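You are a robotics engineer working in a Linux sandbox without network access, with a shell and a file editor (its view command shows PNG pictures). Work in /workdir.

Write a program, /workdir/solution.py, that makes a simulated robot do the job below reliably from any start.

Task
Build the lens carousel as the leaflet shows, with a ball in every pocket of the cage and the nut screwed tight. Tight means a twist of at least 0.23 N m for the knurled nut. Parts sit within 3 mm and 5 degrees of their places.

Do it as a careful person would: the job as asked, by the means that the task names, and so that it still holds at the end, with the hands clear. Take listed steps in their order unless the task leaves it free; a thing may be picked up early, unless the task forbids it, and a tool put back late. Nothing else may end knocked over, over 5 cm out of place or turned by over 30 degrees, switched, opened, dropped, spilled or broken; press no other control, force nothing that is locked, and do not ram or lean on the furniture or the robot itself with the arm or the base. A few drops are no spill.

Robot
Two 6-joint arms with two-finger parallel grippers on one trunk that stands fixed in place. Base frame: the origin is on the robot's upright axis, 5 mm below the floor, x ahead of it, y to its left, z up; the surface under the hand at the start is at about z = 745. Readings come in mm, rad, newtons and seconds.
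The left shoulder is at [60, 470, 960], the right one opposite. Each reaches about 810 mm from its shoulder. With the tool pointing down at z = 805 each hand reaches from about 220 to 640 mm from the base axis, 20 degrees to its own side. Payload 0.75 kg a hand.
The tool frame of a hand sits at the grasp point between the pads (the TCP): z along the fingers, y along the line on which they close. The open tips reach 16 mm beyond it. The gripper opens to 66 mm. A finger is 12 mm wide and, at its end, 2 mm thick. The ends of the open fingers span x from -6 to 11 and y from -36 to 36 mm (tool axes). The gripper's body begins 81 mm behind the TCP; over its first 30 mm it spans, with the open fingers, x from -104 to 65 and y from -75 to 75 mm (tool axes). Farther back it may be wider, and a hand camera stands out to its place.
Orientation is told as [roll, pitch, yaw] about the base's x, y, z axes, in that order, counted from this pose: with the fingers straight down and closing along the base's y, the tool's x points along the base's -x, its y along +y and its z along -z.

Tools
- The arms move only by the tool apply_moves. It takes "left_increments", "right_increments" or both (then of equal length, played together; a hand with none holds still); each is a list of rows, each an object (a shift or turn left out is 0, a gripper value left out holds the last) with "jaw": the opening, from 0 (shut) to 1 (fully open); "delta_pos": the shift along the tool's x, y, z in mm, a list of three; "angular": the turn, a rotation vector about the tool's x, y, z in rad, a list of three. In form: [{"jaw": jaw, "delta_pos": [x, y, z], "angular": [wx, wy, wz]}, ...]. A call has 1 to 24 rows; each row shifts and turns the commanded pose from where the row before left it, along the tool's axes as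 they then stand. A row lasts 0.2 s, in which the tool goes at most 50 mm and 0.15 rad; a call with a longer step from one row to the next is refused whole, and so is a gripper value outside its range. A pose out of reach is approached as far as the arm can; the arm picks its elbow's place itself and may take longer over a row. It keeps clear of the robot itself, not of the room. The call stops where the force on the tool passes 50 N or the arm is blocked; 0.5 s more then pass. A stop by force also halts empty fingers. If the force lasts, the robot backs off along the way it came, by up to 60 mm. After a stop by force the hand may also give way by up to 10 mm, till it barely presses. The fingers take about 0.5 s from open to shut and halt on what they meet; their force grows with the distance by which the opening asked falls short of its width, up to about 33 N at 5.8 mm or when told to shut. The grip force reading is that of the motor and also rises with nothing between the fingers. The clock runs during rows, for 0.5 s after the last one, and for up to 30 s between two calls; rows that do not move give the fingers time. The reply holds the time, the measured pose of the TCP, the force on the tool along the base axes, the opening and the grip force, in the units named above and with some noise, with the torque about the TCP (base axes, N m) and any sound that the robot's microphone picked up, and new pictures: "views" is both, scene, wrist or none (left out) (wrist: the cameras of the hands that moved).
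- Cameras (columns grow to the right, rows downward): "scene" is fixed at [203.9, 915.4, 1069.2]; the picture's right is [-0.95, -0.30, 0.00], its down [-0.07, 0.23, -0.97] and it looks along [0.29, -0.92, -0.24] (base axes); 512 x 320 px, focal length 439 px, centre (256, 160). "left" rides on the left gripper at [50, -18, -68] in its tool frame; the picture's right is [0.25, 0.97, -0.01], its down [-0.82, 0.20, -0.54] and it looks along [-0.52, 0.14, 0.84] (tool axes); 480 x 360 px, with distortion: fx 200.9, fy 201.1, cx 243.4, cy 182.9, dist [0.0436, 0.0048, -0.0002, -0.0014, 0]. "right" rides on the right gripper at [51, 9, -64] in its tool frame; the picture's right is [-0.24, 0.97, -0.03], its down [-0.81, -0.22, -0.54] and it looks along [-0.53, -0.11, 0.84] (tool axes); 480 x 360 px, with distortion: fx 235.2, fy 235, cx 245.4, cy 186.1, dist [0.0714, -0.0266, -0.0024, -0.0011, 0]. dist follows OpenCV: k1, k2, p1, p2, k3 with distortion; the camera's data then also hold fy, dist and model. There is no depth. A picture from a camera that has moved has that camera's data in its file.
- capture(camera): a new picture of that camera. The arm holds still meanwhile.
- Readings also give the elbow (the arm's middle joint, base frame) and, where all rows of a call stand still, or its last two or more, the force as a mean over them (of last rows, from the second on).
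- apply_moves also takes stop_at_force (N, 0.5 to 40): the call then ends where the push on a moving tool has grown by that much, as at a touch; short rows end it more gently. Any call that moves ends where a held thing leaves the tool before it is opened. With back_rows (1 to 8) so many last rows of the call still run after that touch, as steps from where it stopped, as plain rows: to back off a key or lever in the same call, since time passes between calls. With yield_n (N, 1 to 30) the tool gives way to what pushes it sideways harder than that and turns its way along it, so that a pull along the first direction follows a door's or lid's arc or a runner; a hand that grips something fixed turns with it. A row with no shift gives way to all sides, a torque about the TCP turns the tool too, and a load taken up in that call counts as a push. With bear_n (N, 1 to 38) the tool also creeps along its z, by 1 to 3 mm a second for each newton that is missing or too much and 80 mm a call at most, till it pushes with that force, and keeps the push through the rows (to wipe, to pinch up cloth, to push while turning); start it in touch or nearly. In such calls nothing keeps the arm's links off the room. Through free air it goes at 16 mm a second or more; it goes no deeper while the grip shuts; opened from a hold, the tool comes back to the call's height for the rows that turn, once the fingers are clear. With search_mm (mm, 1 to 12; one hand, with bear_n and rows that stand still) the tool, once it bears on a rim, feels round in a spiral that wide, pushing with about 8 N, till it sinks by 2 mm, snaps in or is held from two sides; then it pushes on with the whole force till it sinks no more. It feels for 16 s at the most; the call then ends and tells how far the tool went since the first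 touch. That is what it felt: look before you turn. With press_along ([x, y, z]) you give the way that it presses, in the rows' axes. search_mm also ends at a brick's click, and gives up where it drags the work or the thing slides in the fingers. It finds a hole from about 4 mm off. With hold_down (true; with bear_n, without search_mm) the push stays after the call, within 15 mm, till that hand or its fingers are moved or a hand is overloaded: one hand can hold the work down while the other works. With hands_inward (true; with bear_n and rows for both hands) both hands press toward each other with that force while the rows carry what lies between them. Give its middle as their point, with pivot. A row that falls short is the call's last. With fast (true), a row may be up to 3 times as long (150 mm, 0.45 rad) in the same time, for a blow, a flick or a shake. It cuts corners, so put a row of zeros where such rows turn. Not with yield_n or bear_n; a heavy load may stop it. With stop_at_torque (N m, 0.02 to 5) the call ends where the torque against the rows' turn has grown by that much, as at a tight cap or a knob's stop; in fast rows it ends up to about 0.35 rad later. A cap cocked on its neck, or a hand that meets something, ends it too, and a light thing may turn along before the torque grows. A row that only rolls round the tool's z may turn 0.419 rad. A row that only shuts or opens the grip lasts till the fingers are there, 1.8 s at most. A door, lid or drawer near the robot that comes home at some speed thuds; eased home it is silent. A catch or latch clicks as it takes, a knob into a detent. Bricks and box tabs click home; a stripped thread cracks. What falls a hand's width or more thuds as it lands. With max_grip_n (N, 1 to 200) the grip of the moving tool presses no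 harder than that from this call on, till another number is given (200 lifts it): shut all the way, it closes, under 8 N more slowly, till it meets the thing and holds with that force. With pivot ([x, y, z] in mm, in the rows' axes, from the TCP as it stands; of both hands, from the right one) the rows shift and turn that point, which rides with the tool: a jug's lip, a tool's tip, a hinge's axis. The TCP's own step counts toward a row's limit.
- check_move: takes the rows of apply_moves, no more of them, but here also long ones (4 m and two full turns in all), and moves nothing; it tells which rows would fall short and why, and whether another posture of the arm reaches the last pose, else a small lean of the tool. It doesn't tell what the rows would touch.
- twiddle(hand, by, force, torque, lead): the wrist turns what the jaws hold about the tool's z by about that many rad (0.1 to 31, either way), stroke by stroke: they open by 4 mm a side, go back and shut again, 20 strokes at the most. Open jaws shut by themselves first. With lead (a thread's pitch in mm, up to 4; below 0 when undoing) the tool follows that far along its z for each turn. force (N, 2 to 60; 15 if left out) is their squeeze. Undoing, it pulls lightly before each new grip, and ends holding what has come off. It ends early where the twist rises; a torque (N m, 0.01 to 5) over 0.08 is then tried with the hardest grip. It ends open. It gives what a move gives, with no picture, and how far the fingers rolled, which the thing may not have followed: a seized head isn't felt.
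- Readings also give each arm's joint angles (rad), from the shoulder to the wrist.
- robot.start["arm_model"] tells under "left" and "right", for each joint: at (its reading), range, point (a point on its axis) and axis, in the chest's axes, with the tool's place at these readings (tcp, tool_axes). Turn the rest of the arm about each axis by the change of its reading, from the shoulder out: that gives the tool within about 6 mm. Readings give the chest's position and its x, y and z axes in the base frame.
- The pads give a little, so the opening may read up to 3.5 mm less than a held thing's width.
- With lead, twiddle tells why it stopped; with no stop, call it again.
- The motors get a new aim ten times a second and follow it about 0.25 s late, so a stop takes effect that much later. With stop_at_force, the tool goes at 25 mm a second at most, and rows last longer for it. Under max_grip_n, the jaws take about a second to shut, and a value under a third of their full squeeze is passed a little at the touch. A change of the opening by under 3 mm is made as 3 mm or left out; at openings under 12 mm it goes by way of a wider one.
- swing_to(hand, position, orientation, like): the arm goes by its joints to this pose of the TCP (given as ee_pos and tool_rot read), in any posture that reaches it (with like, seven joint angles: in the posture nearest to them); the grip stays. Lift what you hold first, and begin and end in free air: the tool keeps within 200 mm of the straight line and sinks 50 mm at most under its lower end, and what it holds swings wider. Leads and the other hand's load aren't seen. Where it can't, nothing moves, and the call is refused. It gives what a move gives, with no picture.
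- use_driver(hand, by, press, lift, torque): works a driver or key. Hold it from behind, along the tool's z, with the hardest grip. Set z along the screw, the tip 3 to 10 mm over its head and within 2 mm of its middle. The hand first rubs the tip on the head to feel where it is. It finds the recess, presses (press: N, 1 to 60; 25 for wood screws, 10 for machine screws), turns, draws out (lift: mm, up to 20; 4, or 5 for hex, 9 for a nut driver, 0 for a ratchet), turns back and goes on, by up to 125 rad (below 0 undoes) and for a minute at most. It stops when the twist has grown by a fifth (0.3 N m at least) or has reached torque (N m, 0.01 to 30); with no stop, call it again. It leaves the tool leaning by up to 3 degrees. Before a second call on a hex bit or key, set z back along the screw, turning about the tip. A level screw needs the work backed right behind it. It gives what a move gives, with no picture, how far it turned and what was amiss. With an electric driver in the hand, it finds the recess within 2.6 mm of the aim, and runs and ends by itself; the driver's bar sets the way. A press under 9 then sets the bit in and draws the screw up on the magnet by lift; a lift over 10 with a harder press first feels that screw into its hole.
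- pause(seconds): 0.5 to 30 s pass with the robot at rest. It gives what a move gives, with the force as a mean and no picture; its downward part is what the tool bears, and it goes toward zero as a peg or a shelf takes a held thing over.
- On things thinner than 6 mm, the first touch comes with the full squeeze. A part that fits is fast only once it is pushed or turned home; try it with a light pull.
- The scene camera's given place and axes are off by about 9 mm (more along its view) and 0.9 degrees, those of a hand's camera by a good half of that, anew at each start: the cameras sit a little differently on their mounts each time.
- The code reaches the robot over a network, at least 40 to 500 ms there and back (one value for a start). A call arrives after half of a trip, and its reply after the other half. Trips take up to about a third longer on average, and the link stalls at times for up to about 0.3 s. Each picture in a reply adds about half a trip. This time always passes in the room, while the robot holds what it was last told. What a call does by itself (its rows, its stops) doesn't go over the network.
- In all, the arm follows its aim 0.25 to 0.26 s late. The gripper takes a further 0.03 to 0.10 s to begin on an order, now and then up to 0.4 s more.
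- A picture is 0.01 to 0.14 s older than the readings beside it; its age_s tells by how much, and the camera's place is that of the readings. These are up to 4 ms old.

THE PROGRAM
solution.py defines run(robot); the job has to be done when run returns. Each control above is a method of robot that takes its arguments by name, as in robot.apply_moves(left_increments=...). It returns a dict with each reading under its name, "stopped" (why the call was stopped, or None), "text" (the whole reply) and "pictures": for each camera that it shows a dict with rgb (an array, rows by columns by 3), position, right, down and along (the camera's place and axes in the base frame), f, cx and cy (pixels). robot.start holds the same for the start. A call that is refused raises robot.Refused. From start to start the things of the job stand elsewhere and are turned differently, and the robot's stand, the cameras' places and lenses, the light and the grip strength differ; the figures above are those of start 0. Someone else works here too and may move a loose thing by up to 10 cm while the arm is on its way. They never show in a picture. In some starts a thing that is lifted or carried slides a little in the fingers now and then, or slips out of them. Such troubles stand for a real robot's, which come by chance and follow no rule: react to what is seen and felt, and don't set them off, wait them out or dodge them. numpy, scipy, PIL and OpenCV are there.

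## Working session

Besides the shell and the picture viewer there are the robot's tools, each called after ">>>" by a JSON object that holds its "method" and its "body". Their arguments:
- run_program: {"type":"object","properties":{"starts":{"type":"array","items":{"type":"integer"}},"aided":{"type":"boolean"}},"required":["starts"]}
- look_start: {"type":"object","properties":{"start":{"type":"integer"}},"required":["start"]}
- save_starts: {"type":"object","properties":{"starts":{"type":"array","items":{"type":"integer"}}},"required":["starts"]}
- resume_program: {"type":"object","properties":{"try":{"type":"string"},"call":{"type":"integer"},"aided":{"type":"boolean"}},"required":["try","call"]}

Start 0 reads:
time: 0.0
left_ee_pos: [266.5, 112.0, 1081.4]
left_tool_rot: [0.014, 0.007, -0.003]
left_force: [-0.4, 0.1, 0.1]
left_ft_torque: [0.01, 0.01, 0.02]
left_grip_width: 65.9
left_finger_force: 0.1
left_joint angles: [1.047, 0.204, 0.0, 1.236, 0.0, 1.717, 1.044]
left_elbow: [119.0, 367.1, 1242.1]
right_ee_pos: [275.1, -85.8, 1064.2]
right_tool_rot: [-0.016, 0.009, 0.005]
right_force: [0.0, 0.4, 0.2]
right_ft_torque: [-0.01, -0.02, 0.0]
right_grip_width: 65.9
right_finger_force: 0.0
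right_joint angles: [1.061, 0.302, 0.0, 1.15, 0.002, 1.707, 1.054]
right_elbow: [130.9, -342.1, 1228.9]
chest position: [0.0, -0.1, 960.0]
chest axes: [[1.0, 0.0, 0.0], [0.0, 1.0, 0.0], [0.0, 0.0, 1.0]]
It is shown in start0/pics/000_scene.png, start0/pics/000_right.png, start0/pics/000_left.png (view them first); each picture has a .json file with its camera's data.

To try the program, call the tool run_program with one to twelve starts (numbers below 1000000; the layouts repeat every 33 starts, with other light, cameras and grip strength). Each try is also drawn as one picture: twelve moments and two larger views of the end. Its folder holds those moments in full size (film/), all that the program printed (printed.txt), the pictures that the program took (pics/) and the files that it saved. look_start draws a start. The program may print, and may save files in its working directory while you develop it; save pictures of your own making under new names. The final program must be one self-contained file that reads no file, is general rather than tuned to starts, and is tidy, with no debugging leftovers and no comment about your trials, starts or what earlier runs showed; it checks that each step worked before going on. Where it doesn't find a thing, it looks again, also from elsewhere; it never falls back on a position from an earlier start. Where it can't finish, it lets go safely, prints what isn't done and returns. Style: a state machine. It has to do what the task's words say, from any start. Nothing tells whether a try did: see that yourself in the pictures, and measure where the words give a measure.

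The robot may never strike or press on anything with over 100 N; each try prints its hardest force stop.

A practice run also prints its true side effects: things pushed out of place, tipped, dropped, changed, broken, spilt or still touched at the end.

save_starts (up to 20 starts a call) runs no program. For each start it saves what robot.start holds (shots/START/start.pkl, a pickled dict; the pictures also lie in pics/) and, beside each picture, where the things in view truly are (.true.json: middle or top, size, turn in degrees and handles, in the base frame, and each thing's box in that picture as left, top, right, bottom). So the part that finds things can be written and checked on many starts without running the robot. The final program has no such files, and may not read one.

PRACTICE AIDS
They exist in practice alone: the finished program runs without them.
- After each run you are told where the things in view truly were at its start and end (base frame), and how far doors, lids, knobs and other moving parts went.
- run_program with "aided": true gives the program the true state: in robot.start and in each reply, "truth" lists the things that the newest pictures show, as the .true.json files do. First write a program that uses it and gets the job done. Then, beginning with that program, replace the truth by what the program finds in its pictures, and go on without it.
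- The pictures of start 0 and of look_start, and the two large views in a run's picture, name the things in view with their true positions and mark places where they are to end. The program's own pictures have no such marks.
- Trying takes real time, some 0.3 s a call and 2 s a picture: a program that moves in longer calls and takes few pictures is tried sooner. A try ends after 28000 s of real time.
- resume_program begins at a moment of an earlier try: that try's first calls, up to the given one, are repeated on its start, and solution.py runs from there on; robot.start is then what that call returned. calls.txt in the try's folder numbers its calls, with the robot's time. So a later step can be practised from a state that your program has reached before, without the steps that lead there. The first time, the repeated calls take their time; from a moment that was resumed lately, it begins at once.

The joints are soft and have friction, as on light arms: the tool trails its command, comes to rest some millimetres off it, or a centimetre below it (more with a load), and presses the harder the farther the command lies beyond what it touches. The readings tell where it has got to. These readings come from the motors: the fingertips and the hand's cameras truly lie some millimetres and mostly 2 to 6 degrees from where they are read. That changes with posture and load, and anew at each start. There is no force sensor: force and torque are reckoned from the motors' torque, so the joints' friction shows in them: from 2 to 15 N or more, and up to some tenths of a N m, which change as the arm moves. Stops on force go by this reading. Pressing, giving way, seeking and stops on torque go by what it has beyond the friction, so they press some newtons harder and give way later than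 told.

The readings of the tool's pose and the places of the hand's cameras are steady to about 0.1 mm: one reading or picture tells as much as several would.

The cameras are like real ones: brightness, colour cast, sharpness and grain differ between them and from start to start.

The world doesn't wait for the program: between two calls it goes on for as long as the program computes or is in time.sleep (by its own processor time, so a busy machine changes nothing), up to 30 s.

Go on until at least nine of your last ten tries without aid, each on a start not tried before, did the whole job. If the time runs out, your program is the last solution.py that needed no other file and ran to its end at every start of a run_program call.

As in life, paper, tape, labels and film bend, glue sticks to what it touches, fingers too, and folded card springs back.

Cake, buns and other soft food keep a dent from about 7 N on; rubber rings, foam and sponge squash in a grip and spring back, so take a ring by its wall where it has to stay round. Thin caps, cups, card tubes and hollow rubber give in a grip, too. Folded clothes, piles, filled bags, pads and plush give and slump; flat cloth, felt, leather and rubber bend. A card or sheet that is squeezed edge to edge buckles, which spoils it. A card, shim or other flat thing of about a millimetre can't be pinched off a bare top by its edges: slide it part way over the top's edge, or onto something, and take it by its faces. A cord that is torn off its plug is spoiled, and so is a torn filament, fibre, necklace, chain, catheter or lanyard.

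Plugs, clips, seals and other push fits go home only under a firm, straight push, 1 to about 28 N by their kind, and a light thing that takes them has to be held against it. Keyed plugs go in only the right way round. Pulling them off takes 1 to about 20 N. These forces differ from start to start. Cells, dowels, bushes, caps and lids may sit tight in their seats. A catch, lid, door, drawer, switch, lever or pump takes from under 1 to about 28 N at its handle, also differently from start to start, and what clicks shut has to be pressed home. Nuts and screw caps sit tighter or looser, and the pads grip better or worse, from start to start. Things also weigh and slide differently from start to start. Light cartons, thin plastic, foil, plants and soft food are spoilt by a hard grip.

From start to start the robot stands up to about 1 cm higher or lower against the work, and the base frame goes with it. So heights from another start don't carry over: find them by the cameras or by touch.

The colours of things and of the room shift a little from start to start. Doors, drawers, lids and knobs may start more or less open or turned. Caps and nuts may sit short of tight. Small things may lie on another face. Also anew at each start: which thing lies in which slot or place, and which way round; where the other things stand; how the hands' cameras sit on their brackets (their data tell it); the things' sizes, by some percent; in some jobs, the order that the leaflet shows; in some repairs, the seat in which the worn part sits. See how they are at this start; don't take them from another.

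```bash
cd /workdir; ls -laR . | head -50; cat start0/pics/*.json; nproc; free -g; python3 -c "import cv2,scipy,numpy;print(cv2.__version__,scipy.__version__,numpy.__version__)"
```

```text
.:
total 16
drwxr-xr-x  4 agent agent 4096 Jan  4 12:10 .
drwxr-xr-x 22 root  root  4096 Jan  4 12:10 ..
drwxr-xr-x  2 agent agent 4096 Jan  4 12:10 pics
drwxr-xr-x  3 agent agent 4096 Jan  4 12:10 start0

./pics:
total 8
drwxr-xr-x 2 agent agent 4096 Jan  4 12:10 .
drwxr-xr-x 4 agent agent 4096 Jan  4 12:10 ..

./start0:
total 12
drwxr-xr-x 3 agent agent 4096 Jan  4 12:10 .
drwxr-xr-x 4 agent agent 4096 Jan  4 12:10 ..
drwxr-xr-x 2 agent agent 4096 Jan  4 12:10 pics

./start0/pics:
total 824
drwxr-xr-x 2 agent agent   4096 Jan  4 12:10 .
drwxr-xr-x 3 agent agent   4096 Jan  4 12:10 ..
-rw-r--r-- 1 agent agent    274 Jan  1  1970 000_left.json
-rw-r--r-- 1 agent agent 289393 Jan  1  1970 000_left.png
-rw-r--r-- 1 agent agent    276 Jan  1  1970 000_right.json
-rw-r--r-- 1 agent agent 257988 Jan  1  1970 000_right.png
-rw-r--r-- 1 agent agent    196 Jan  1  1970 000_scene.json
-rw-r--r-- 1 agent agent 273657 Jan  1  1970 000_scene.png
{"position": [216.7, 93.9, 1148.5], "right": [-0.2403, 0.9704, 0.0227], "down": [0.8202, 0.1905, 0.5394], "along": [0.5191, 0.1483, -0.8417], "f": 200.9, "cx": 243.4, "cy": 182.9, "fy": 201.1, "dist": [0.0436, 0.0048, -0.0002, -0.0014, 0], "model": "radial", "age_s": 0.036}{"position": [224.2, -75.9, 1128.7], "right": [0.2407, 0.9705, 0.0103], "down": [0.8189, -0.2088, 0.5345], "along": [0.521, -0.1202, -0.8451], "f": 235.2, "cx": 245.4, "cy": 186.1, "fy": 235.0, "dist": [0.0714, -0.0266, -0.0024, -0.0011, 0], "model": "radial", "age_s": 0.043}{"position": [203.9, 915.4, 1069.2], "right": [-0.9534, -0.3018, 0.0], "down": [-0.0738, 0.233, -0.9697], "along":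 [0.2927, -0.9245, -0.2444], "f": 439.0, "cx": 256.0, "cy": 160.0, "age_s": 0.055}2
               total        used        free      shared  buff/cache   available
Mem:               3           0           3           0           0           3
Swap:              0           0           0
4.12.0 1.16.1 2.3.5
```

View /workdir/start0/pics/000_scene.png

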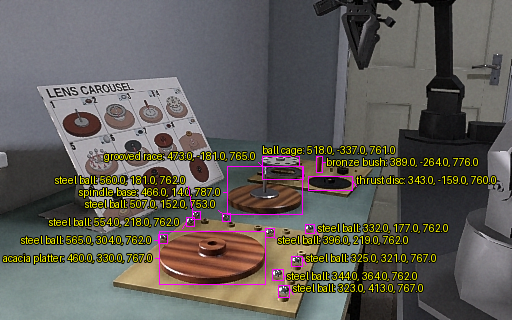

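View /workdir/start0/pics/000_right.png

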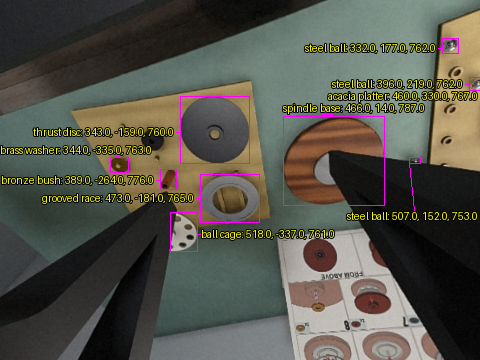

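View /workdir/start0/pics/000_left.png

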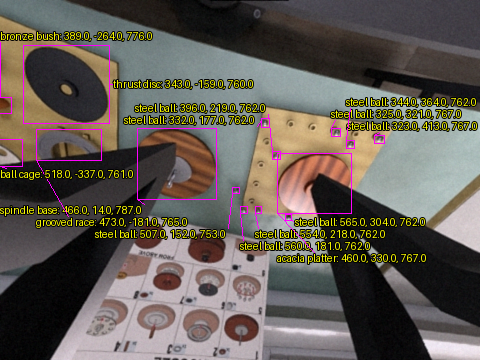

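>>> {"method": "save_starts", "body": {"starts": [0,1,2,3,4,5,6,7,8,9,10,11,12,13,14,15,16,17,18,19]}}

```text
shots/0: start.pkl, pics/000_scene.true.json, pics/000_right.true.json, pics/000_left.true.json
shots/1: start.pkl, pics/000_scene.true.json, pics/000_right.true.json, pics/000_left.true.json
shots/2: start.pkl, pics/000_scene.true.json, pics/000_right.true.json, pics/000_left.true.json
shots/3: start.pkl, pics/000_scene.true.json, pics/000_right.true.json, pics/000_left.true.json
shots/4: start.pkl, pics/000_scene.true.json, pics/000_right.true.json, pics/000_left.true.json
shots/5: start.pkl, pics/000_scene.true.json, pics/000_right.true.json, pics/000_left.true.json
shots/6: start.pkl, pics/000_scene.true.json, pics/000_right.true.json, pics/000_left.true.json
shots/7: start.pkl, pics/000_scene.true.json, pics/000_right.true.json, pics/000_left.true.json
shots/8: start.pkl, pics/000_scene.true.json, pics/000_right.true.json, pics/000_left.true.json
shots/9: start.pkl, pics/000_scene.true.json, pics/000_right.true.json, pics/000_left.true.json
shots/10: start.pkl, pics/000_scene.true.json, pics/000_right.true.json, pics/000_left.true.json
shots/11: start.pkl, pics/000_scene.true.json, pics/000_right.true.json, pics/000_left.true.json
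shots/12: start.pkl, pics/000_scene.true.json, pics/000_right.true.json, pics/000_left.true.json
shots/13: start.pkl, pics/000_scene.true.json, pics/000_right.true.json, pics/000_left.true.json
shots/14: start.pkl, pics/000_scene.true.json, pics/000_right.true.json, pics/000_left.true.json
shots/15: start.pkl, pics/000_scene.true.json, pics/000_right.true.json, pics/000_left.true.json
shots/16: start.pkl, pics/000_scene.true.json, pics/000_right.true.json, pics/000_left.true.json
shots/17: start.pkl, pics/000_scene.true.json, pics/000_right.true.json, pics/000_left.true.json
shots/18: start.pkl, pics/000_scene.true.json, pics/000_right.true.json, pics/000_left.true.json
shots/19: start.pkl, pics/000_scene.true.json, pics/000_right.true.json, pics/000_left.true.json
```

>>> {"method": "look_start", "body": {"start": 1}}

```text
time: 0.0
left_ee_pos: [340.4, 241.5, 1029.1]
left_tool_rot: [0.009, 0.01, -0.002]
left_force: [-0.5, -0.6, -0.4]
left_ft_torque: [0.01, -0.02, 0.03]
left_grip_width: 66.1
left_finger_force: 0.0
left_joint angles: [0.682, 0.021, 0.0, 1.648, 0.002, 1.485, 0.681]
left_elbow: [111.1, 428.2, 1258.9]
right_ee_pos: [347.1, -56.1, 958.3]
right_tool_rot: [-0.014, 0.012, 0.003]
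right_force: [-0.4, -0.4, -0.1]
right_ft_torque: [0.0, -0.03, -0.03]
right_grip_width: 66.1
right_finger_force: 0.0
right_joint angles: [0.963, 0.555, 0.0, 1.101, 0.002, 1.504, 0.958]
right_elbow: [179.1, -298.9, 1184.1]
chest position: [0.2, 0.1, 960.0]
chest axes: [[1.0, 0.0, 0.0], [0.0, 1.0, 0.0], [0.0, 0.0, 1.0]]
pictures: runs/002_start1/pics/000_scene.png, runs/002_start1/pics/000_right.png, runs/002_start1/pics/000_left.png
```

```bash
cd /workdir; ls shots/0/pics; cat shots/0/pics/000_scene.true.json; echo; cat shots/0/pics/000_right.true.json; python3 -c "
import pickle
d=pickle.load(open('shots/0/start.pkl','rb'))
for k,v in d.items():
    if k!='pictures': print(k,':',v)
for k,v in d['pictures'].items(): print(k,{a:(b if a!='rgb' else b.shape) for a,b in v.items()})
"
```

```text
000_left.json
000_left.png
000_left.true.json
000_right.json
000_right.png
000_right.true.json
000_scene.json
000_scene.png
000_scene.true.json
{"time_s": 0.0, "things": [{"name": "spindle base", "centre": [466.0, 14.0, 787.0], "size": [169.0, 169.0, 83.0], "yaw": 78.0, "tilt": 0, "foot_top_z": [745.0, 828.0], "box": [227, 166, 302, 214]}, {"name": "grooved race", "centre": [473.0, -181.0, 765.0], "size": [112.0, 110.0, 6.0], "yaw": 76.0, "tilt": 0, "foot_top_z": [762.0, 768.0], "box": [262, 166, 303, 179]}, {"name": "bronze bush", "centre": [389.0, -264.0, 776.0], "size": [16.0, 16.0, 43.0], "yaw": 3.0, "tilt": 0, "foot_top_z": [754.0, 797.0], "box": [316, 156, 322, 172]}, {"name": "ball cage", "centre": [518.0, -337.0, 761.0], "size": [114.0, 115.0, 13.0], "yaw": 92.0, "tilt": 0, "foot_top_z": [754.0, 767.0], "box": [262, 156, 299, 166]}, {"name": "steel ball", "centre": [323.0, 413.0, 767.0], "size": [16.0, 16.0, 16.0], "yaw": -89.0, "tilt": 0, "foot_top_z": [759.0, 775.0], "box":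 [278, 285, 289, 297]}, {"name": "steel ball", "centre": [565.0, 304.0, 762.0], "size": [16.0, 16.0, 16.0], "yaw": 21.0, "tilt": 0, "foot_top_z": [754.0, 770.0], "box": [158, 234, 167, 243]}, {"name": "steel ball", "centre": [325.0, 321.0, 767.0], "size": [16.0, 16.0, 16.0], "yaw": -89.0, "tilt": 0, "foot_top_z": [759.0, 775.0], "box": [291, 256, 302, 266]}, {"name": "steel ball", "centre": [396.0, 219.0, 762.0], "size": [16.0, 16.0, 16.0], "yaw": 49.0, "tilt": 0, "foot_top_z": [754.0, 770.0], "box": [265, 228, 274, 237]}, {"name": "steel ball", "centre": [344.0, 364.0, 762.0], "size": [16.0, 16.0, 16.0], "yaw": 147.0, "tilt": 0, "foot_top_z": [754.0, 770.0], "box": [272, 269, 283, 280]}, {"name": "steel ball", "centre": [554.0, 218.0, 762.0], "size": [16.0, 16.0, 16.0], "yaw": -106.0, "tilt": 0, "foot_top_z": [754.0, 770.0], "box": [186, 217, 194, 226]}, {"name": "steel ball", "centre": [507.0, 152.0, 753.0], "size": [16.0, 16.0, 16.0], "yaw": 156.0, "tilt": 0, "foot_top_z": [745.0, 761.0], "box": [222, 213, 230, 221]}, {"name": "steel ball", "centre": [560.0, 181.0, 762.0], "size": [16.0, 16.0, 16.0], "yaw": 85.0, "tilt": 0, "foot_top_z": [754.0, 770.0], "box": [192, 211, 200, 219]}, {"name": "steel ball", "centre": [332.0, 177.0, 762.0], "size": [16.0, 16.0, 16.0], "yaw": 140.0, "tilt": 0, "foot_top_z": [754.0, 770.0], "box": [305, 224, 314, 233]}, {"name": "thrust disc", "centre": [343.0, -159.0, 760.0], "size": [112.0, 112.0, 11.0], "yaw": -17.0, "tilt": 0, "foot_top_z": [754.0, 766.0], "box": [308, 176, 352, 190]}, {"name": "acacia platter", "centre": [460.0, 330.0, 767.0], "size": [169.0, 169.0, 25.0], "yaw": -177.0, "tilt": 0, "foot_top_z": [754.0, 780.0], "box": [159, 231, 265, 284]}, {"name": "brass washer", "centre": [344.0, -335.0, 763.0], "size": [28.0, 28.0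, 3.0], "yaw": 97.0, "tilt": 0, "foot_top_z": [761.0, 764.0]}]}
{"time_s": 0.0, "things": [{"name": "spindle base", "centre": [466.0, 14.0, 787.0], "size": [169.0, 169.0, 83.0], "yaw": 78.0, "tilt": 0, "foot_top_z": [745.0, 828.0], "box": [283, 116, 384, 205]}, {"name": "grooved race", "centre": [473.0, -181.0, 765.0], "size": [112.0, 110.0, 6.0], "yaw": 76.0, "tilt": 0, "foot_top_z": [762.0, 768.0], "box": [200, 174, 259, 222]}, {"name": "bronze bush", "centre": [389.0, -264.0, 776.0], "size": [16.0, 16.0, 43.0], "yaw": 3.0, "tilt": 0, "foot_top_z": [754.0, 797.0], "box": [160, 169, 176, 189]}, {"name": "ball cage", "centre": [518.0, -337.0, 761.0], "size": [114.0, 115.0, 13.0], "yaw": 92.0, "tilt": 0, "foot_top_z": [754.0, 767.0], "box": [170, 212, 197, 251]}, {"name": "steel ball", "centre": [323.0, 413.0, 767.0], "size": [16.0, 16.0, 16.0], "yaw": -89.0, "tilt": 0, "foot_top_z": [759.0, 775.0]}, {"name": "steel ball", "centre": [565.0, 304.0, 762.0], "size": [16.0, 16.0, 16.0], "yaw": 21.0, "tilt": 0, "foot_top_z": [754.0, 770.0]}, {"name": "steel ball", "centre": [325.0, 321.0, 767.0], "size": [16.0, 16.0, 16.0], "yaw": -89.0, "tilt": 0, "foot_top_z": [759.0, 775.0]}, {"name": "steel ball", "centre": [396.0, 219.0, 762.0], "size": [16.0, 16.0, 16.0], "yaw": 49.0, "tilt": 0, "foot_top_z": [754.0, 770.0], "box": [469, 77, 484, 90]}, {"name": "steel ball", "centre": [344.0, 364.0, 762.0], "size": [16.0, 16.0, 16.0], "yaw": 147.0, "tilt": 0, "foot_top_z": [754.0, 770.0]}, {"name": "steel ball", "centre": [554.0, 218.0, 762.0], "size": [16.0, 16.0, 16.0], "yaw": -106.0, "tilt": 0, "foot_top_z": [754.0, 770.0]}, {"name": "steel ball", "centre": [507.0, 152.0, 753.0], "size": [16.0, 16.0, 16.0], "yaw": 156.0, "tilt": 0, "foot_top_z": [745.0, 761.0], "box": [409, 157, 420,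 163]}, {"name": "steel ball", "centre": [560.0, 181.0, 762.0], "size": [16.0, 16.0, 16.0], "yaw": 85.0, "tilt": 0, "foot_top_z": [754.0, 770.0]}, {"name": "steel ball", "centre": [332.0, 177.0, 762.0], "size": [16.0, 16.0, 16.0], "yaw": 140.0, "tilt": 0, "foot_top_z": [754.0, 770.0], "box": [442, 38, 458, 53]}, {"name": "thrust disc", "centre": [343.0, -159.0, 760.0], "size": [112.0, 112.0, 11.0], "yaw": -17.0, "tilt": 0, "foot_top_z": [754.0, 766.0], "box": [180, 96, 249, 163]}, {"name": "acacia platter", "centre": [460.0, 330.0, 767.0], "size": [169.0, 169.0, 25.0], "yaw": -177.0, "tilt": 0, "foot_top_z": [754.0, 780.0], "box": [483, 93, 497, 149]}, {"name": "brass washer", "centre": [344.0, -335.0, 763.0], "size": [28.0, 28.0, 3.0], "yaw": 97.0, "tilt": 0, "foot_top_z": [761.0, 764.0], "box": [110, 157, 128, 172]}]}stopped : None
text : time: 0.0
left_ee_pos: [266.5, 112.0, 1081.4]
left_tool_rot: [0.014, 0.007, -0.003]
left_force: [-0.4, 0.1, 0.1]
left_ft_torque: [0.01, 0.01, 0.02]
left_grip_width: 65.9
left_finger_force: 0.1
left_joint angles: [1.047, 0.204, 0.0, 1.236, 0.0, 1.717, 1.044]
left_elbow: [119.0, 367.1, 1242.1]
right_ee_pos: [275.1, -85.8, 1064.2]
right_tool_rot: [-0.016, 0.009, 0.005]
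right_force: [0.0, 0.4, 0.2]
right_ft_torque: [-0.01, -0.02, 0.0]
right_grip_width: 65.9
right_finger_force: 0.0
right_joint angles: [1.061, 0.302, 0.0, 1.15, 0.002, 1.707, 1.054]
right_elbow: [130.9, -342.1, 1228.9]
chest position: [0.0, -0.1, 960.0]
chest axes: [[1.0, 0.0, 0.0], [0.0, 1.0, 0.0], [0.0, 0.0, 1.0]]
time : 0.0
left_ee_pos : [266.5, 112.0, 1081.4]
left_tool_rot : [0.014, 0.007, -0.003]
left_force : [-0.4, 0.1, 0.1]
left_ft_torque : [0.01, 0.01, 0.02]
left_grip_width : 65.9
left_finger_force : 0.1
left_joint angles : [1.047, 0.204, 0.0, 1.236, 0.0, 1.717, 1.044]
left_elbow : [119.0, 367.1, 1242.1]
right_ee_pos : [275.1, -85.8, 1064.2]
right_tool_rot : [-0.016, 0.009, 0.005]
right_force : [0.0, 0.4, 0.2]
right_ft_torque : [-0.01, -0.02, 0.0]
right_grip_width : 65.9
right_finger_force : 0.0
right_joint angles : [1.061, 0.302, 0.0, 1.15, 0.002, 1.707, 1.054]
right_elbow : [130.9, -342.1, 1228.9]
chest position : [0.0, -0.1, 960.0]
chest axes : [[1.0, 0.0, 0.0], [0.0, 1.0, 0.0], [0.0, 0.0, 1.0]]
arm_model : {'left': {'at': [1.04772, 0.20333, 0.0, 1.23604, 0.0, 1.71775, 1.04371], 'range': [[-3.05433, 3.05433], [-1.81514, 1.22173], [0.0, 0.0], [0.03491, 3.10669], [-3.05433, 3.05433], [-1.8326, 2.19911], [-3.05433, 3.05433]], 'point': [[60.0, 470.0, -48.1], [60.0, 470.0, 0.0], [60.0, 470.0, 0.0], [119.4, 367.0, 281.8], [218.5, 195.2, 308.0], [268.0, 109.4, 321.1], [267.2, 110.8, 216.4]], 'axis': [[0.0, 0.0, -1.0], [0.8663, 0.4996, 0.0], [0.0, 0.0, 0.0], [0.8663, 0.4996, 0.0], [-0.4953, 0.8588, -0.131], [0.8663, 0.4996, 0.0], [0.0078, -0.0135, 0.9999]], 'slides': [False, False, False, False, False, False, False], 'tcp': [266.5, 112.0, 121.4], 'tool_axes': [[-1.0, 0.0032, 0.007], [0.0033, 0.9999, 0.0135], [-0.007, 0.0135, -0.9999]]}, 'right': {'at': [1.06029, 0.30212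, 0.0, 1.15087, 0.00105, 1.70641, 1.0547], 'range': [[-3.05433, 3.05433], [-1.81514, 1.22173], [0.0, 0.0], [0.03491, 3.10669], [-3.05433, 3.05433], [-1.8326, 2.19911], [-3.05433, 3.05433]], 'point': [[60.0, -470.0, -48.0], [60.0, -470.0, 0.0], [60.0, -470.0, 0.0], [131.4, -342.5, 268.7], [228.4, -169.2, 292.2], [277.0, -82.5, 303.9], [275.9, -84.1, 199.2]], 'axis': [[0.0, 0.0, 1.0], [-0.8725, 0.4886, 0.0], [0.0, 0.0, 0.0], [-0.8725, 0.4886, 0.0], [0.4852, 0.8665, 0.1174], [-0.8726, 0.4885, 0.001], [-0.0096, -0.0151, -0.9998]], 'slides': [False, False, False, False, False, False, False], 'tcp': [275.1, -85.6, 104.2], 'tool_axes': [[-0.9999, -0.005, 0.0089], [-0.0051, 0.9999, -0.0151], [-0.0088, -0.0151, -0.9998]]}}
scene {'position': array([ 203.9,  915.4, 1069.2]), 'right': array([-0.9534, -0.3018,  0.    ]), 'down': array([-0.0738,  0.233 , -0.9697]), 'along': array([ 0.2927, -0.9245, -0.2444]), 'f': 439.0, 'cx': 256.0, 'cy': 160.0, 'age_s': 0.055, 'rgb': (320, 512, 3)}
right {'position': array([ 224.2,  -75.9, 1128.7]), 'right': array([0.2407, 0.9705, 0.0103]), 'down': array([ 0.8189, -0.2088,  0.5345]), 'along': array([ 0.521 , -0.1202, -0.8451]), 'f': 235.2, 'cx': 245.4, 'cy': 186.1, 'fy': 235.0, 'dist': array([ 0.0714, -0.0266, -0.0024, -0.0011,  0.    ]), 'model': 'radial', 'age_s': 0.043, 'rgb': (360, 480, 3)}
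left {'position': array([ 216.7,   93.9, 1148.5]), 'right': array([-0.2403,  0.9704,  0.0227]), 'down': array([0.8202, 0.1905, 0.5394]), 'along': array([ 0.5191,  0.1483, -0.8417]), 'f': 200.9, 'cx': 243.4, 'cy': 182.9, 'fy': 201.1, 'dist': array([ 0.0436,  0.0048, -0.0002, -0.0014,  0.    ]), 'model': 'radial', 'age_s': 0.036, 'rgb': (360, 480, 3)}
```

>>> {"method": "save_starts", "body": {"starts": [20,21,22,23,24,25,26,27,28,29,30,31,32]}}

```text
shots/20: start.pkl, pics/000_scene.true.json, pics/000_right.true.json, pics/000_left.true.json
shots/21: start.pkl, pics/000_scene.true.json, pics/000_right.true.json, pics/000_left.true.json
shots/22: start.pkl, pics/000_scene.true.json, pics/000_right.true.json, pics/000_left.true.json
shots/23: start.pkl, pics/000_scene.true.json, pics/000_right.true.json, pics/000_left.true.json
shots/24: start.pkl, pics/000_scene.true.json, pics/000_right.true.json, pics/000_left.true.json
shots/25: start.pkl, pics/000_scene.true.json, pics/000_right.true.json, pics/000_left.true.json
shots/26: start.pkl, pics/000_scene.true.json, pics/000_right.true.json, pics/000_left.true.json
shots/27: start.pkl, pics/000_scene.true.json, pics/000_right.true.json, pics/000_left.true.json
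shots/28: start.pkl, pics/000_scene.true.json, pics/000_right.true.json, pics/000_left.true.json
shots/29: start.pkl, pics/000_scene.true.json, pics/000_right.true.json, pics/000_left.true.json
shots/30: start.pkl, pics/000_scene.true.json, pics/000_right.true.json, pics/000_left.true.json
shots/31: start.pkl, pics/000_scene.true.json, pics/000_right.true.json, pics/000_left.true.json
shots/32: start.pkl, pics/000_scene.true.json, pics/000_right.true.json, pics/000_left.true.json
```

```bash
cd /workdir; mkdir -p dev tmp; cat > dev/tr.py <<'E'
import json,glob,pickle
import numpy as np
def truth(s):
    out={}
    for c in ('scene','right','left'):
        for t in json.load(open(f'/workdir/shots/{s}/pics/000_{c}.true.json'))['things']:
            out[(t['name'],tuple(t['centre']))]=t
    return list(out.values())
if __name__=='__main__':
  for s in range(33):
    T=truth(s)
    print('==',s, sum(t['name']=='steel ball' for t in T),'balls', [ (t['size'][0]) for t in T if t['name']=='steel ball'][:1], sorted(int(t['foot_top_z'][0]) for t in T if t['name']=='steel ball'))
    if s<9:
      for t in T:
        if t['name']!='steel ball': print('  ',t['name'],t['centre'],t['size'],t['tilt'],t['foot_top_z'],{k:v for k,v in t.items() if k not in('name','centre','size','yaw','tilt','foot_top_z','box')})
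E
python3 dev/tr.py
python3 -c "
import cv2
a=cv2.imread('shots/0/pics/000_scene.png')
cv2.imwrite('tmp/a.png',cv2.resize(a[60:320,20:400],None,fx=4,fy=4,interpolation=cv2.INTER_CUBIC))"
```

```text
== 0 9 balls [16.0] [745, 754, 754, 754, 754, 754, 754, 759, 759]
   spindle base [466.0, 14.0, 787.0] [169.0, 169.0, 83.0] 0 [745.0, 828.0] {}
   grooved race [473.0, -181.0, 765.0] [112.0, 110.0, 6.0] 0 [762.0, 768.0] {}
   bronze bush [389.0, -264.0, 776.0] [16.0, 16.0, 43.0] 0 [754.0, 797.0] {}
   ball cage [518.0, -337.0, 761.0] [114.0, 115.0, 13.0] 0 [754.0, 767.0] {}
   thrust disc [343.0, -159.0, 760.0] [112.0, 112.0, 11.0] 0 [754.0, 766.0] {}
   acacia platter [460.0, 330.0, 767.0] [169.0, 169.0, 25.0] 0 [754.0, 780.0] {}
   brass washer [344.0, -335.0, 763.0] [28.0, 28.0, 3.0] 0 [761.0, 764.0] {}
== 1 9 balls [17.0] [753, 753, 753, 753, 753, 753, 753, 753, 753]
   spindle base [432.0, 71.0, 788.0] [183.0, 183.0, 90.0] 0 [743.0, 833.0] {}
   grooved race [464.0, -134.0, 765.0] [120.0, 119.0, 6.0] 0 [762.0, 768.0] {}
   bronze bush [280.0, -207.0, 776.0] [17.0, 17.0, 47.0] 0 [753.0, 800.0] {}
   ball cage [318.0, -122.0, 760.0] [123.0, 125.0, 14.0] 0 [753.0, 767.0] {}
   thrust disc [449.0, -287.0, 759.0] [120.0, 120.0, 12.0] 0 [753.0, 765.0] {}
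   acacia platter [463.0, 365.0, 767.0] [183.0, 183.0, 27.0] 0 [753.0, 780.0] {}
   brass washer [329.0, -312.0, 762.0] [30.0, 30.0, 3.0] 0 [760.0, 764.0] {}
== 2 9 balls [17.0] [725, 741, 741, 741, 741, 741, 741, 741, 741]
   spindle base [482.0, 102.0, 776.0] [182.0, 182.0, 89.0] 0 [731.0, 820.0] {}
   grooved race [471.0, -108.0, 752.0] [120.0, 118.0, 6.0] 0 [749.0, 756.0] {}
   bronze bush [363.0, -235.0, 764.0] [17.0, 17.0, 47.0] 0 [741.0, 787.0] {}
   ball cage [471.0, -255.0, 748.0] [122.0, 124.0, 14.0] 0 [741.0, 755.0] {}
   thrust disc [324.0, -107.0, 747.0] [120.0, 120.0, 12.0] 0 [741.0, 753.0] {}
   acacia platter [473.0, 382.0, 754.0] [182.0, 182.0, 27.0] 0 [741.0, 768.0] {}
   brass washer [357.0, -294.0, 750.0] [30.0, 30.0, 3.0] 0 [748.0, 751.0] {}
== 3 9 balls [17.0] [748, 756, 758, 758, 758, 758, 758, 758, 758]
   spindle base [491.0, -1.0, 792.0] [179.0, 179.0, 88.0] 0 [748.0, 836.0] {}
   grooved race [503.0, -212.0, 769.0] [118.0, 116.0, 6.0] 0 [766.0, 772.0] {}
   bronze bush [288.0, -279.0, 781.0] [17.0, 17.0, 46.0] 0 [758.0, 803.0] {}
   ball cage [553.0, -420.0, 765.0] [120.0, 122.0, 14.0] 0 [758.0, 771.0] {}
   thrust disc [363.0, -194.0, 764.0] [118.0, 118.0, 12.0] 0 [758.0, 770.0] {}
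   acacia platter [491.0, 286.0, 771.0] [179.0, 179.0, 27.0] 0 [758.0, 785.0] {}
   brass washer [377.0, -380.0, 767.0] [29.0, 29.0, 3.0] 0 [765.0, 768.0] {}
== 4 9 balls [16.0] [750, 750, 750, 750, 750, 750, 750, 751, 756]
   spindle base [428.0, -30.0, 782.0] [167.0, 167.0, 82.0] 0 [741.0, 823.0] {}
   grooved race [438.0, -224.0, 760.0] [110.0, 109.0, 6.0] 0 [758.0, 763.0] {}
   bronze bush [307.0, -267.0, 771.0] [16.0, 16.0, 43.0] 0 [750.0, 792.0] {}
   ball cage [422.0, -400.0, 756.0] [112.0, 114.0, 13.0] 0 [750.0, 762.0] {}
   thrust disc [317.0, -166.0, 755.0] [110.0, 110.0, 11.0] 0 [750.0, 761.0] {}
   acacia platter [549.0, 339.0, 762.0] [167.0, 167.0, 25.0] 0 [750.0, 775.0] {}
   knurled nut [357.0, -281.0, 758.0] [32.0, 30.0, 16.0] 0 [750.0, 765.0] {}
== 5 9 balls [16.0] [737, 751, 751, 751, 751, 751, 751, 751, 751]
   spindle base [420.0, 128.0, 784.0] [171.0, 171.0, 84.0] 0 [742.0, 826.0] {}
   grooved race [507.0, -56.0, 762.0] [112.0, 111.0, 6.0] 0 [759.0, 765.0] {}
   bronze bush [300.0, -242.0, 764.0] [16.0, 16.0, 44.0] 0 [742.0, 786.0] {}
   ball cage [518.0, -193.0, 758.0] [115.0, 116.0, 13.0] 0 [751.0, 764.0] {}
   thrust disc [372.0, -62.0, 757.0] [112.0, 112.0, 12.0] 0 [751.0, 763.0] {}
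   acacia platter [413.0, 422.0, 764.0] [171.0, 171.0, 26.0] 0 [751.0, 777.0] {}
   brass washer [412.0, -235.0, 760.0] [28.0, 28.0, 3.0] 0 [758.0, 761.0] {}
== 6 9 balls [15.0] [734, 743, 743, 743, 743, 743, 743, 743, 743]
   spindle base [450.0, 158.0, 774.0] [164.0, 164.0, 81.0] 0 [734.0, 814.0] {}
   grooved race [494.0, -42.0, 753.0] [108.0, 106.0, 6.0] 0 [750.0, 756.0] {}
   bronze bush [309.0, -179.0, 764.0] [15.0, 15.0, 42.0] 0 [743.0, 785.0] {}
   ball cage [539.0, -235.0, 749.0] [110.0, 112.0, 13.0] 0 [743.0, 755.0] {}
   thrust disc [362.0, -35.0, 748.0] [108.0, 108.0, 11.0] 0 [743.0, 754.0] {}
   acacia platter [443.0, 462.0, 755.0] [164.0, 164.0, 25.0] 0 [743.0, 767.0] {}
   brass washer [386.0, -204.0, 751.0] [27.0, 27.0, 3.0] 0 [749.0, 752.0] {}
== 7 9 balls [17.0] [753, 753, 753, 753, 753, 753, 753, 753, 753]
   spindle base [419.0, 118.0, 787.0] [177.0, 177.0, 87.0] 0 [744.0, 831.0] {}
   grooved race [470.0, -68.0, 765.0] [116.0, 115.0, 6.0] 0 [762.0, 768.0] {}
   bronze bush [328.0, -206.0, 776.0] [17.0, 17.0, 45.0] 0 [753.0, 799.0] {}
   ball cage [579.0, -259.0, 760.0] [119.0, 120.0, 14.0] 0 [753.0, 767.0] {}
   thrust disc [340.0, -113.0, 759.0] [116.0, 116.0, 12.0] 0 [753.0, 765.0] {}
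   acacia platter [452.0, 406.0, 767.0] [177.0, 177.0, 26.0] 0 [753.0, 780.0] {}
   brass washer [425.0, -277.0, 762.0] [29.0, 29.0, 3.0] 0 [761.0, 764.0] {}
== 8 9 balls [16.0] [758, 758, 758, 758, 758, 758, 758, 764, 764]
   spindle base [429.0, 242.0, 791.0] [166.0, 166.0, 82.0] 0 [750.0, 831.0] {}
   grooved race [498.0, 36.0, 769.0] [110.0, 108.0, 6.0] 0 [766.0, 772.0] {}
   bronze bush [278.0, -69.0, 771.0] [16.0, 16.0, 43.0] 0 [750.0, 792.0] {}
   ball cage [558.0, -137.0, 765.0] [112.0, 113.0, 13.0] 0 [758.0, 771.0] {}
   thrust disc [360.0, 26.0, 764.0] [110.0, 110.0, 11.0] 0 [758.0, 770.0] {}
   acacia platter [395.0, 505.0, 771.0] [166.0, 166.0, 25.0] 0 [758.0, 783.0] {}
   brass washer [400.0, -143.0, 767.0] [27.0, 27.0, 3.0] 0 [765.0, 768.0] {}
== 9 9 balls [17.0] [747, 756, 756, 756, 756, 756, 756, 756, 762]
== 10 9 balls [17.0] [745, 745, 745, 745, 745, 745, 745, 745, 749]
== 11 9 balls [15.0] [738, 738, 746, 746, 746, 750, 750, 752, 752]
== 12 9 balls [16.0] [755, 755, 755, 755, 755, 755, 759, 759, 759]
== 13 9 balls [17.0] [756, 756, 756, 756, 756, 756, 756, 756, 756]
== 14 9 balls [17.0] [750, 750, 750, 750, 750, 750, 750, 750, 750]
== 15 9 balls [16.0] [741, 741, 741, 741, 741, 741, 741, 741, 746]
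== 16 9 balls [16.0] [741, 750, 750, 750, 750, 750, 750, 755, 755]
== 17 8 balls [15.0] [735, 746, 746, 746, 746, 746, 746, 750]
== 18 9 balls [16.0] [745, 747, 752, 753, 755, 757, 757, 757, 761]
== 19 9 balls [17.0] [745, 759, 759, 759, 759, 759, 759, 763, 765]
== 20 9 balls [16.0] [745, 745, 745, 745, 745, 745, 745, 751, 751]
== 21 9 balls [15.0] [741, 754, 754, 754, 754, 754, 754, 754, 760]
== 22 9 balls [17.0] [742, 742, 742, 742, 742, 742, 742, 747, 748]
== 23 9 balls [16.0] [752, 758, 758, 758, 758, 758, 758, 758, 762]
== 24 9 balls [16.0] [743, 745, 754, 754, 754, 754, 754, 754, 759]
== 25 9 balls [16.0] [751, 751, 751, 751, 751, 751, 751, 751, 756]
== 26 9 balls [17.0] [745, 750, 750, 750, 750, 750, 750, 750, 755]
== 27 9 balls [16.0] [748, 748, 748, 748, 748, 748, 748, 753, 753]
== 28 9 balls [17.0] [732, 741, 741, 741, 741, 741, 741, 741, 741]
== 29 9 balls [17.0] [742, 742, 742, 742, 742, 742, 742, 747, 747]
== 30 9 balls [15.0] [746, 755, 755, 755, 755, 755, 755, 755, 759]
== 31 9 balls [15.0] [749, 754, 755, 757, 757, 757, 757, 762, 763]
== 32 9 balls [15.0] [732, 732, 740, 740, 740, 740, 740, 740, 744]
```

View /workdir/tmp/a.png

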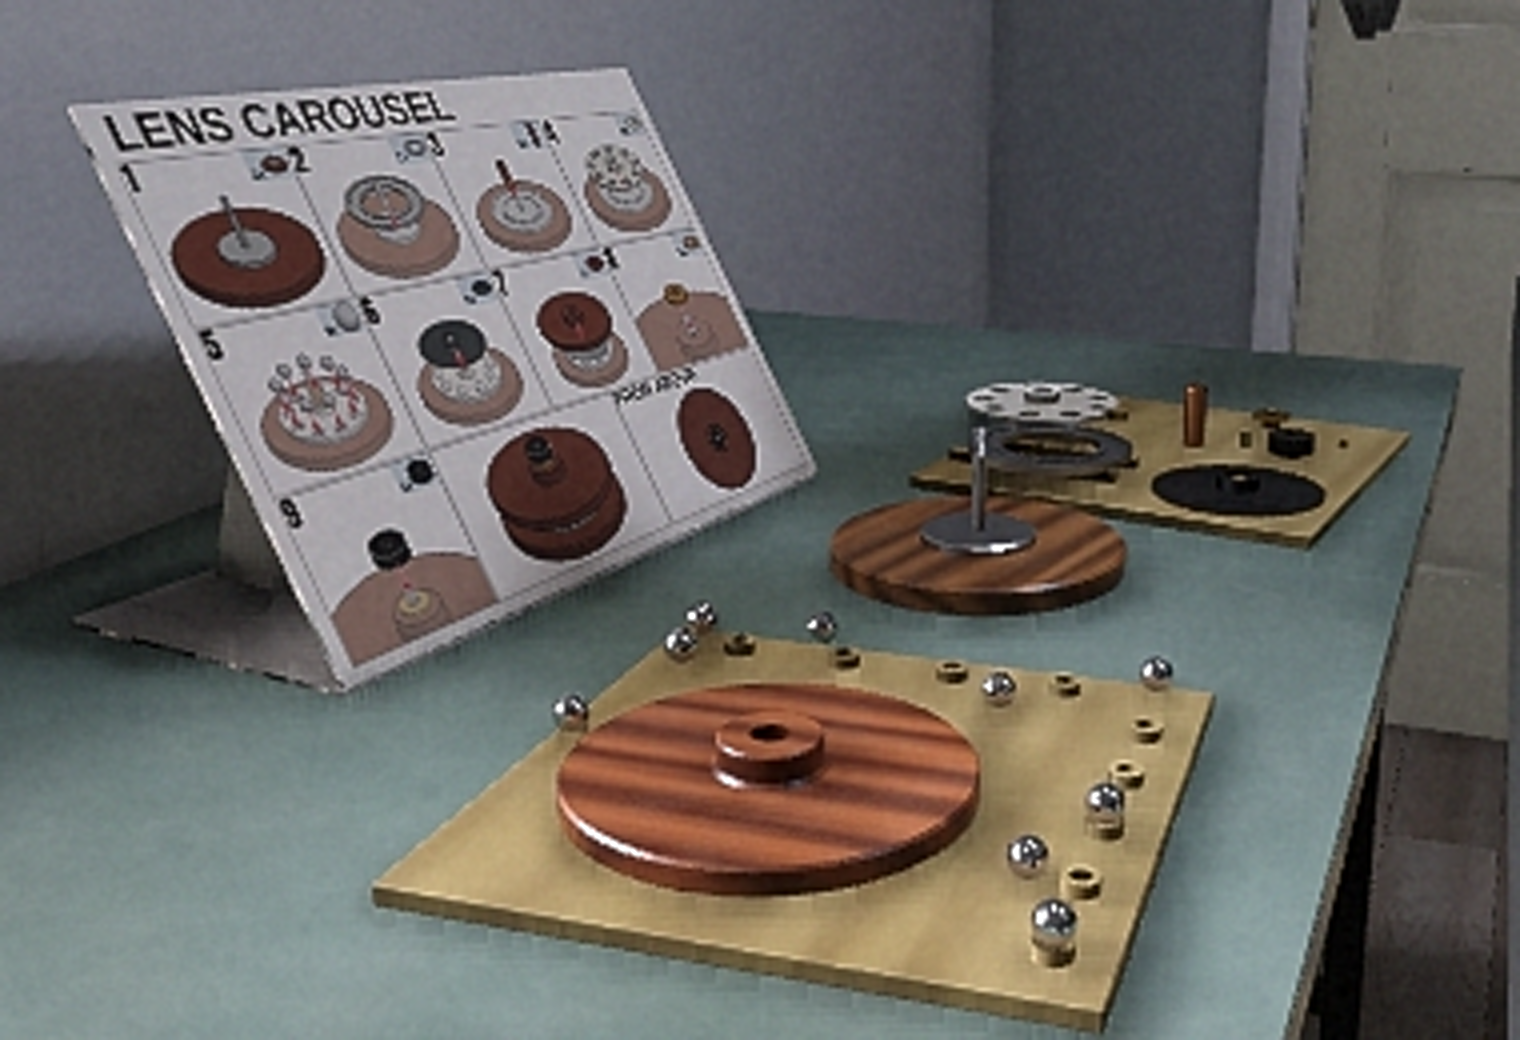

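```bash
cd /workdir; cat > dev/mont.py <<'E'
import cv2,sys,numpy as np
def mont(ims,cols,out,scale=1,labels=None):
    ims=[cv2.imread(i) if isinstance(i,str) else i for i in ims]
    if scale!=1: ims=[cv2.resize(i,None,fx=scale,fy=scale,interpolation=cv2.INTER_CUBIC if scale>1 else cv2.INTER_AREA) for i in ims]
    h=max(i.shape[0] for i in ims);w=max(i.shape[1] for i in ims)
    rows=(len(ims)+cols-1)//cols
    M=np.zeros((rows*h,cols*w,3),np.uint8)
    for k,i in enumerate(ims):
        i=i.copy()
        if i.ndim==2: i=cv2.cvtColor(i,cv2.COLOR_GRAY2BGR)
        if labels: cv2.putText(i,str(labels[k]),(3,14),0,0.5,(0,255,255),1)
        M[k//cols*h:k//cols*h+i.shape[0],k%cols*w:k%cols*w+i.shape[1]]=i
    cv2.imwrite(out,M)
if __name__=='__main__':
    fs=sys.argv[4:]
    mont(fs,int(sys.argv[2]),sys.argv[1],float(sys.argv[3]),[f.split('/')[-1][:-4] for f in fs])
E
python3 -c "
import sys;sys.path.insert(0,'dev')
from mont import *
mont([f'shots/{s}/pics/000_scene.png' for s in range(1,17)],4,'tmp/a.png',1,list(range(1,17)))
mont([f'shots/{s}/pics/000_scene.png' for s in range(17,33)],4,'tmp/b.png',1,list(range(17,33)))
"
```

```text
(no output)
```

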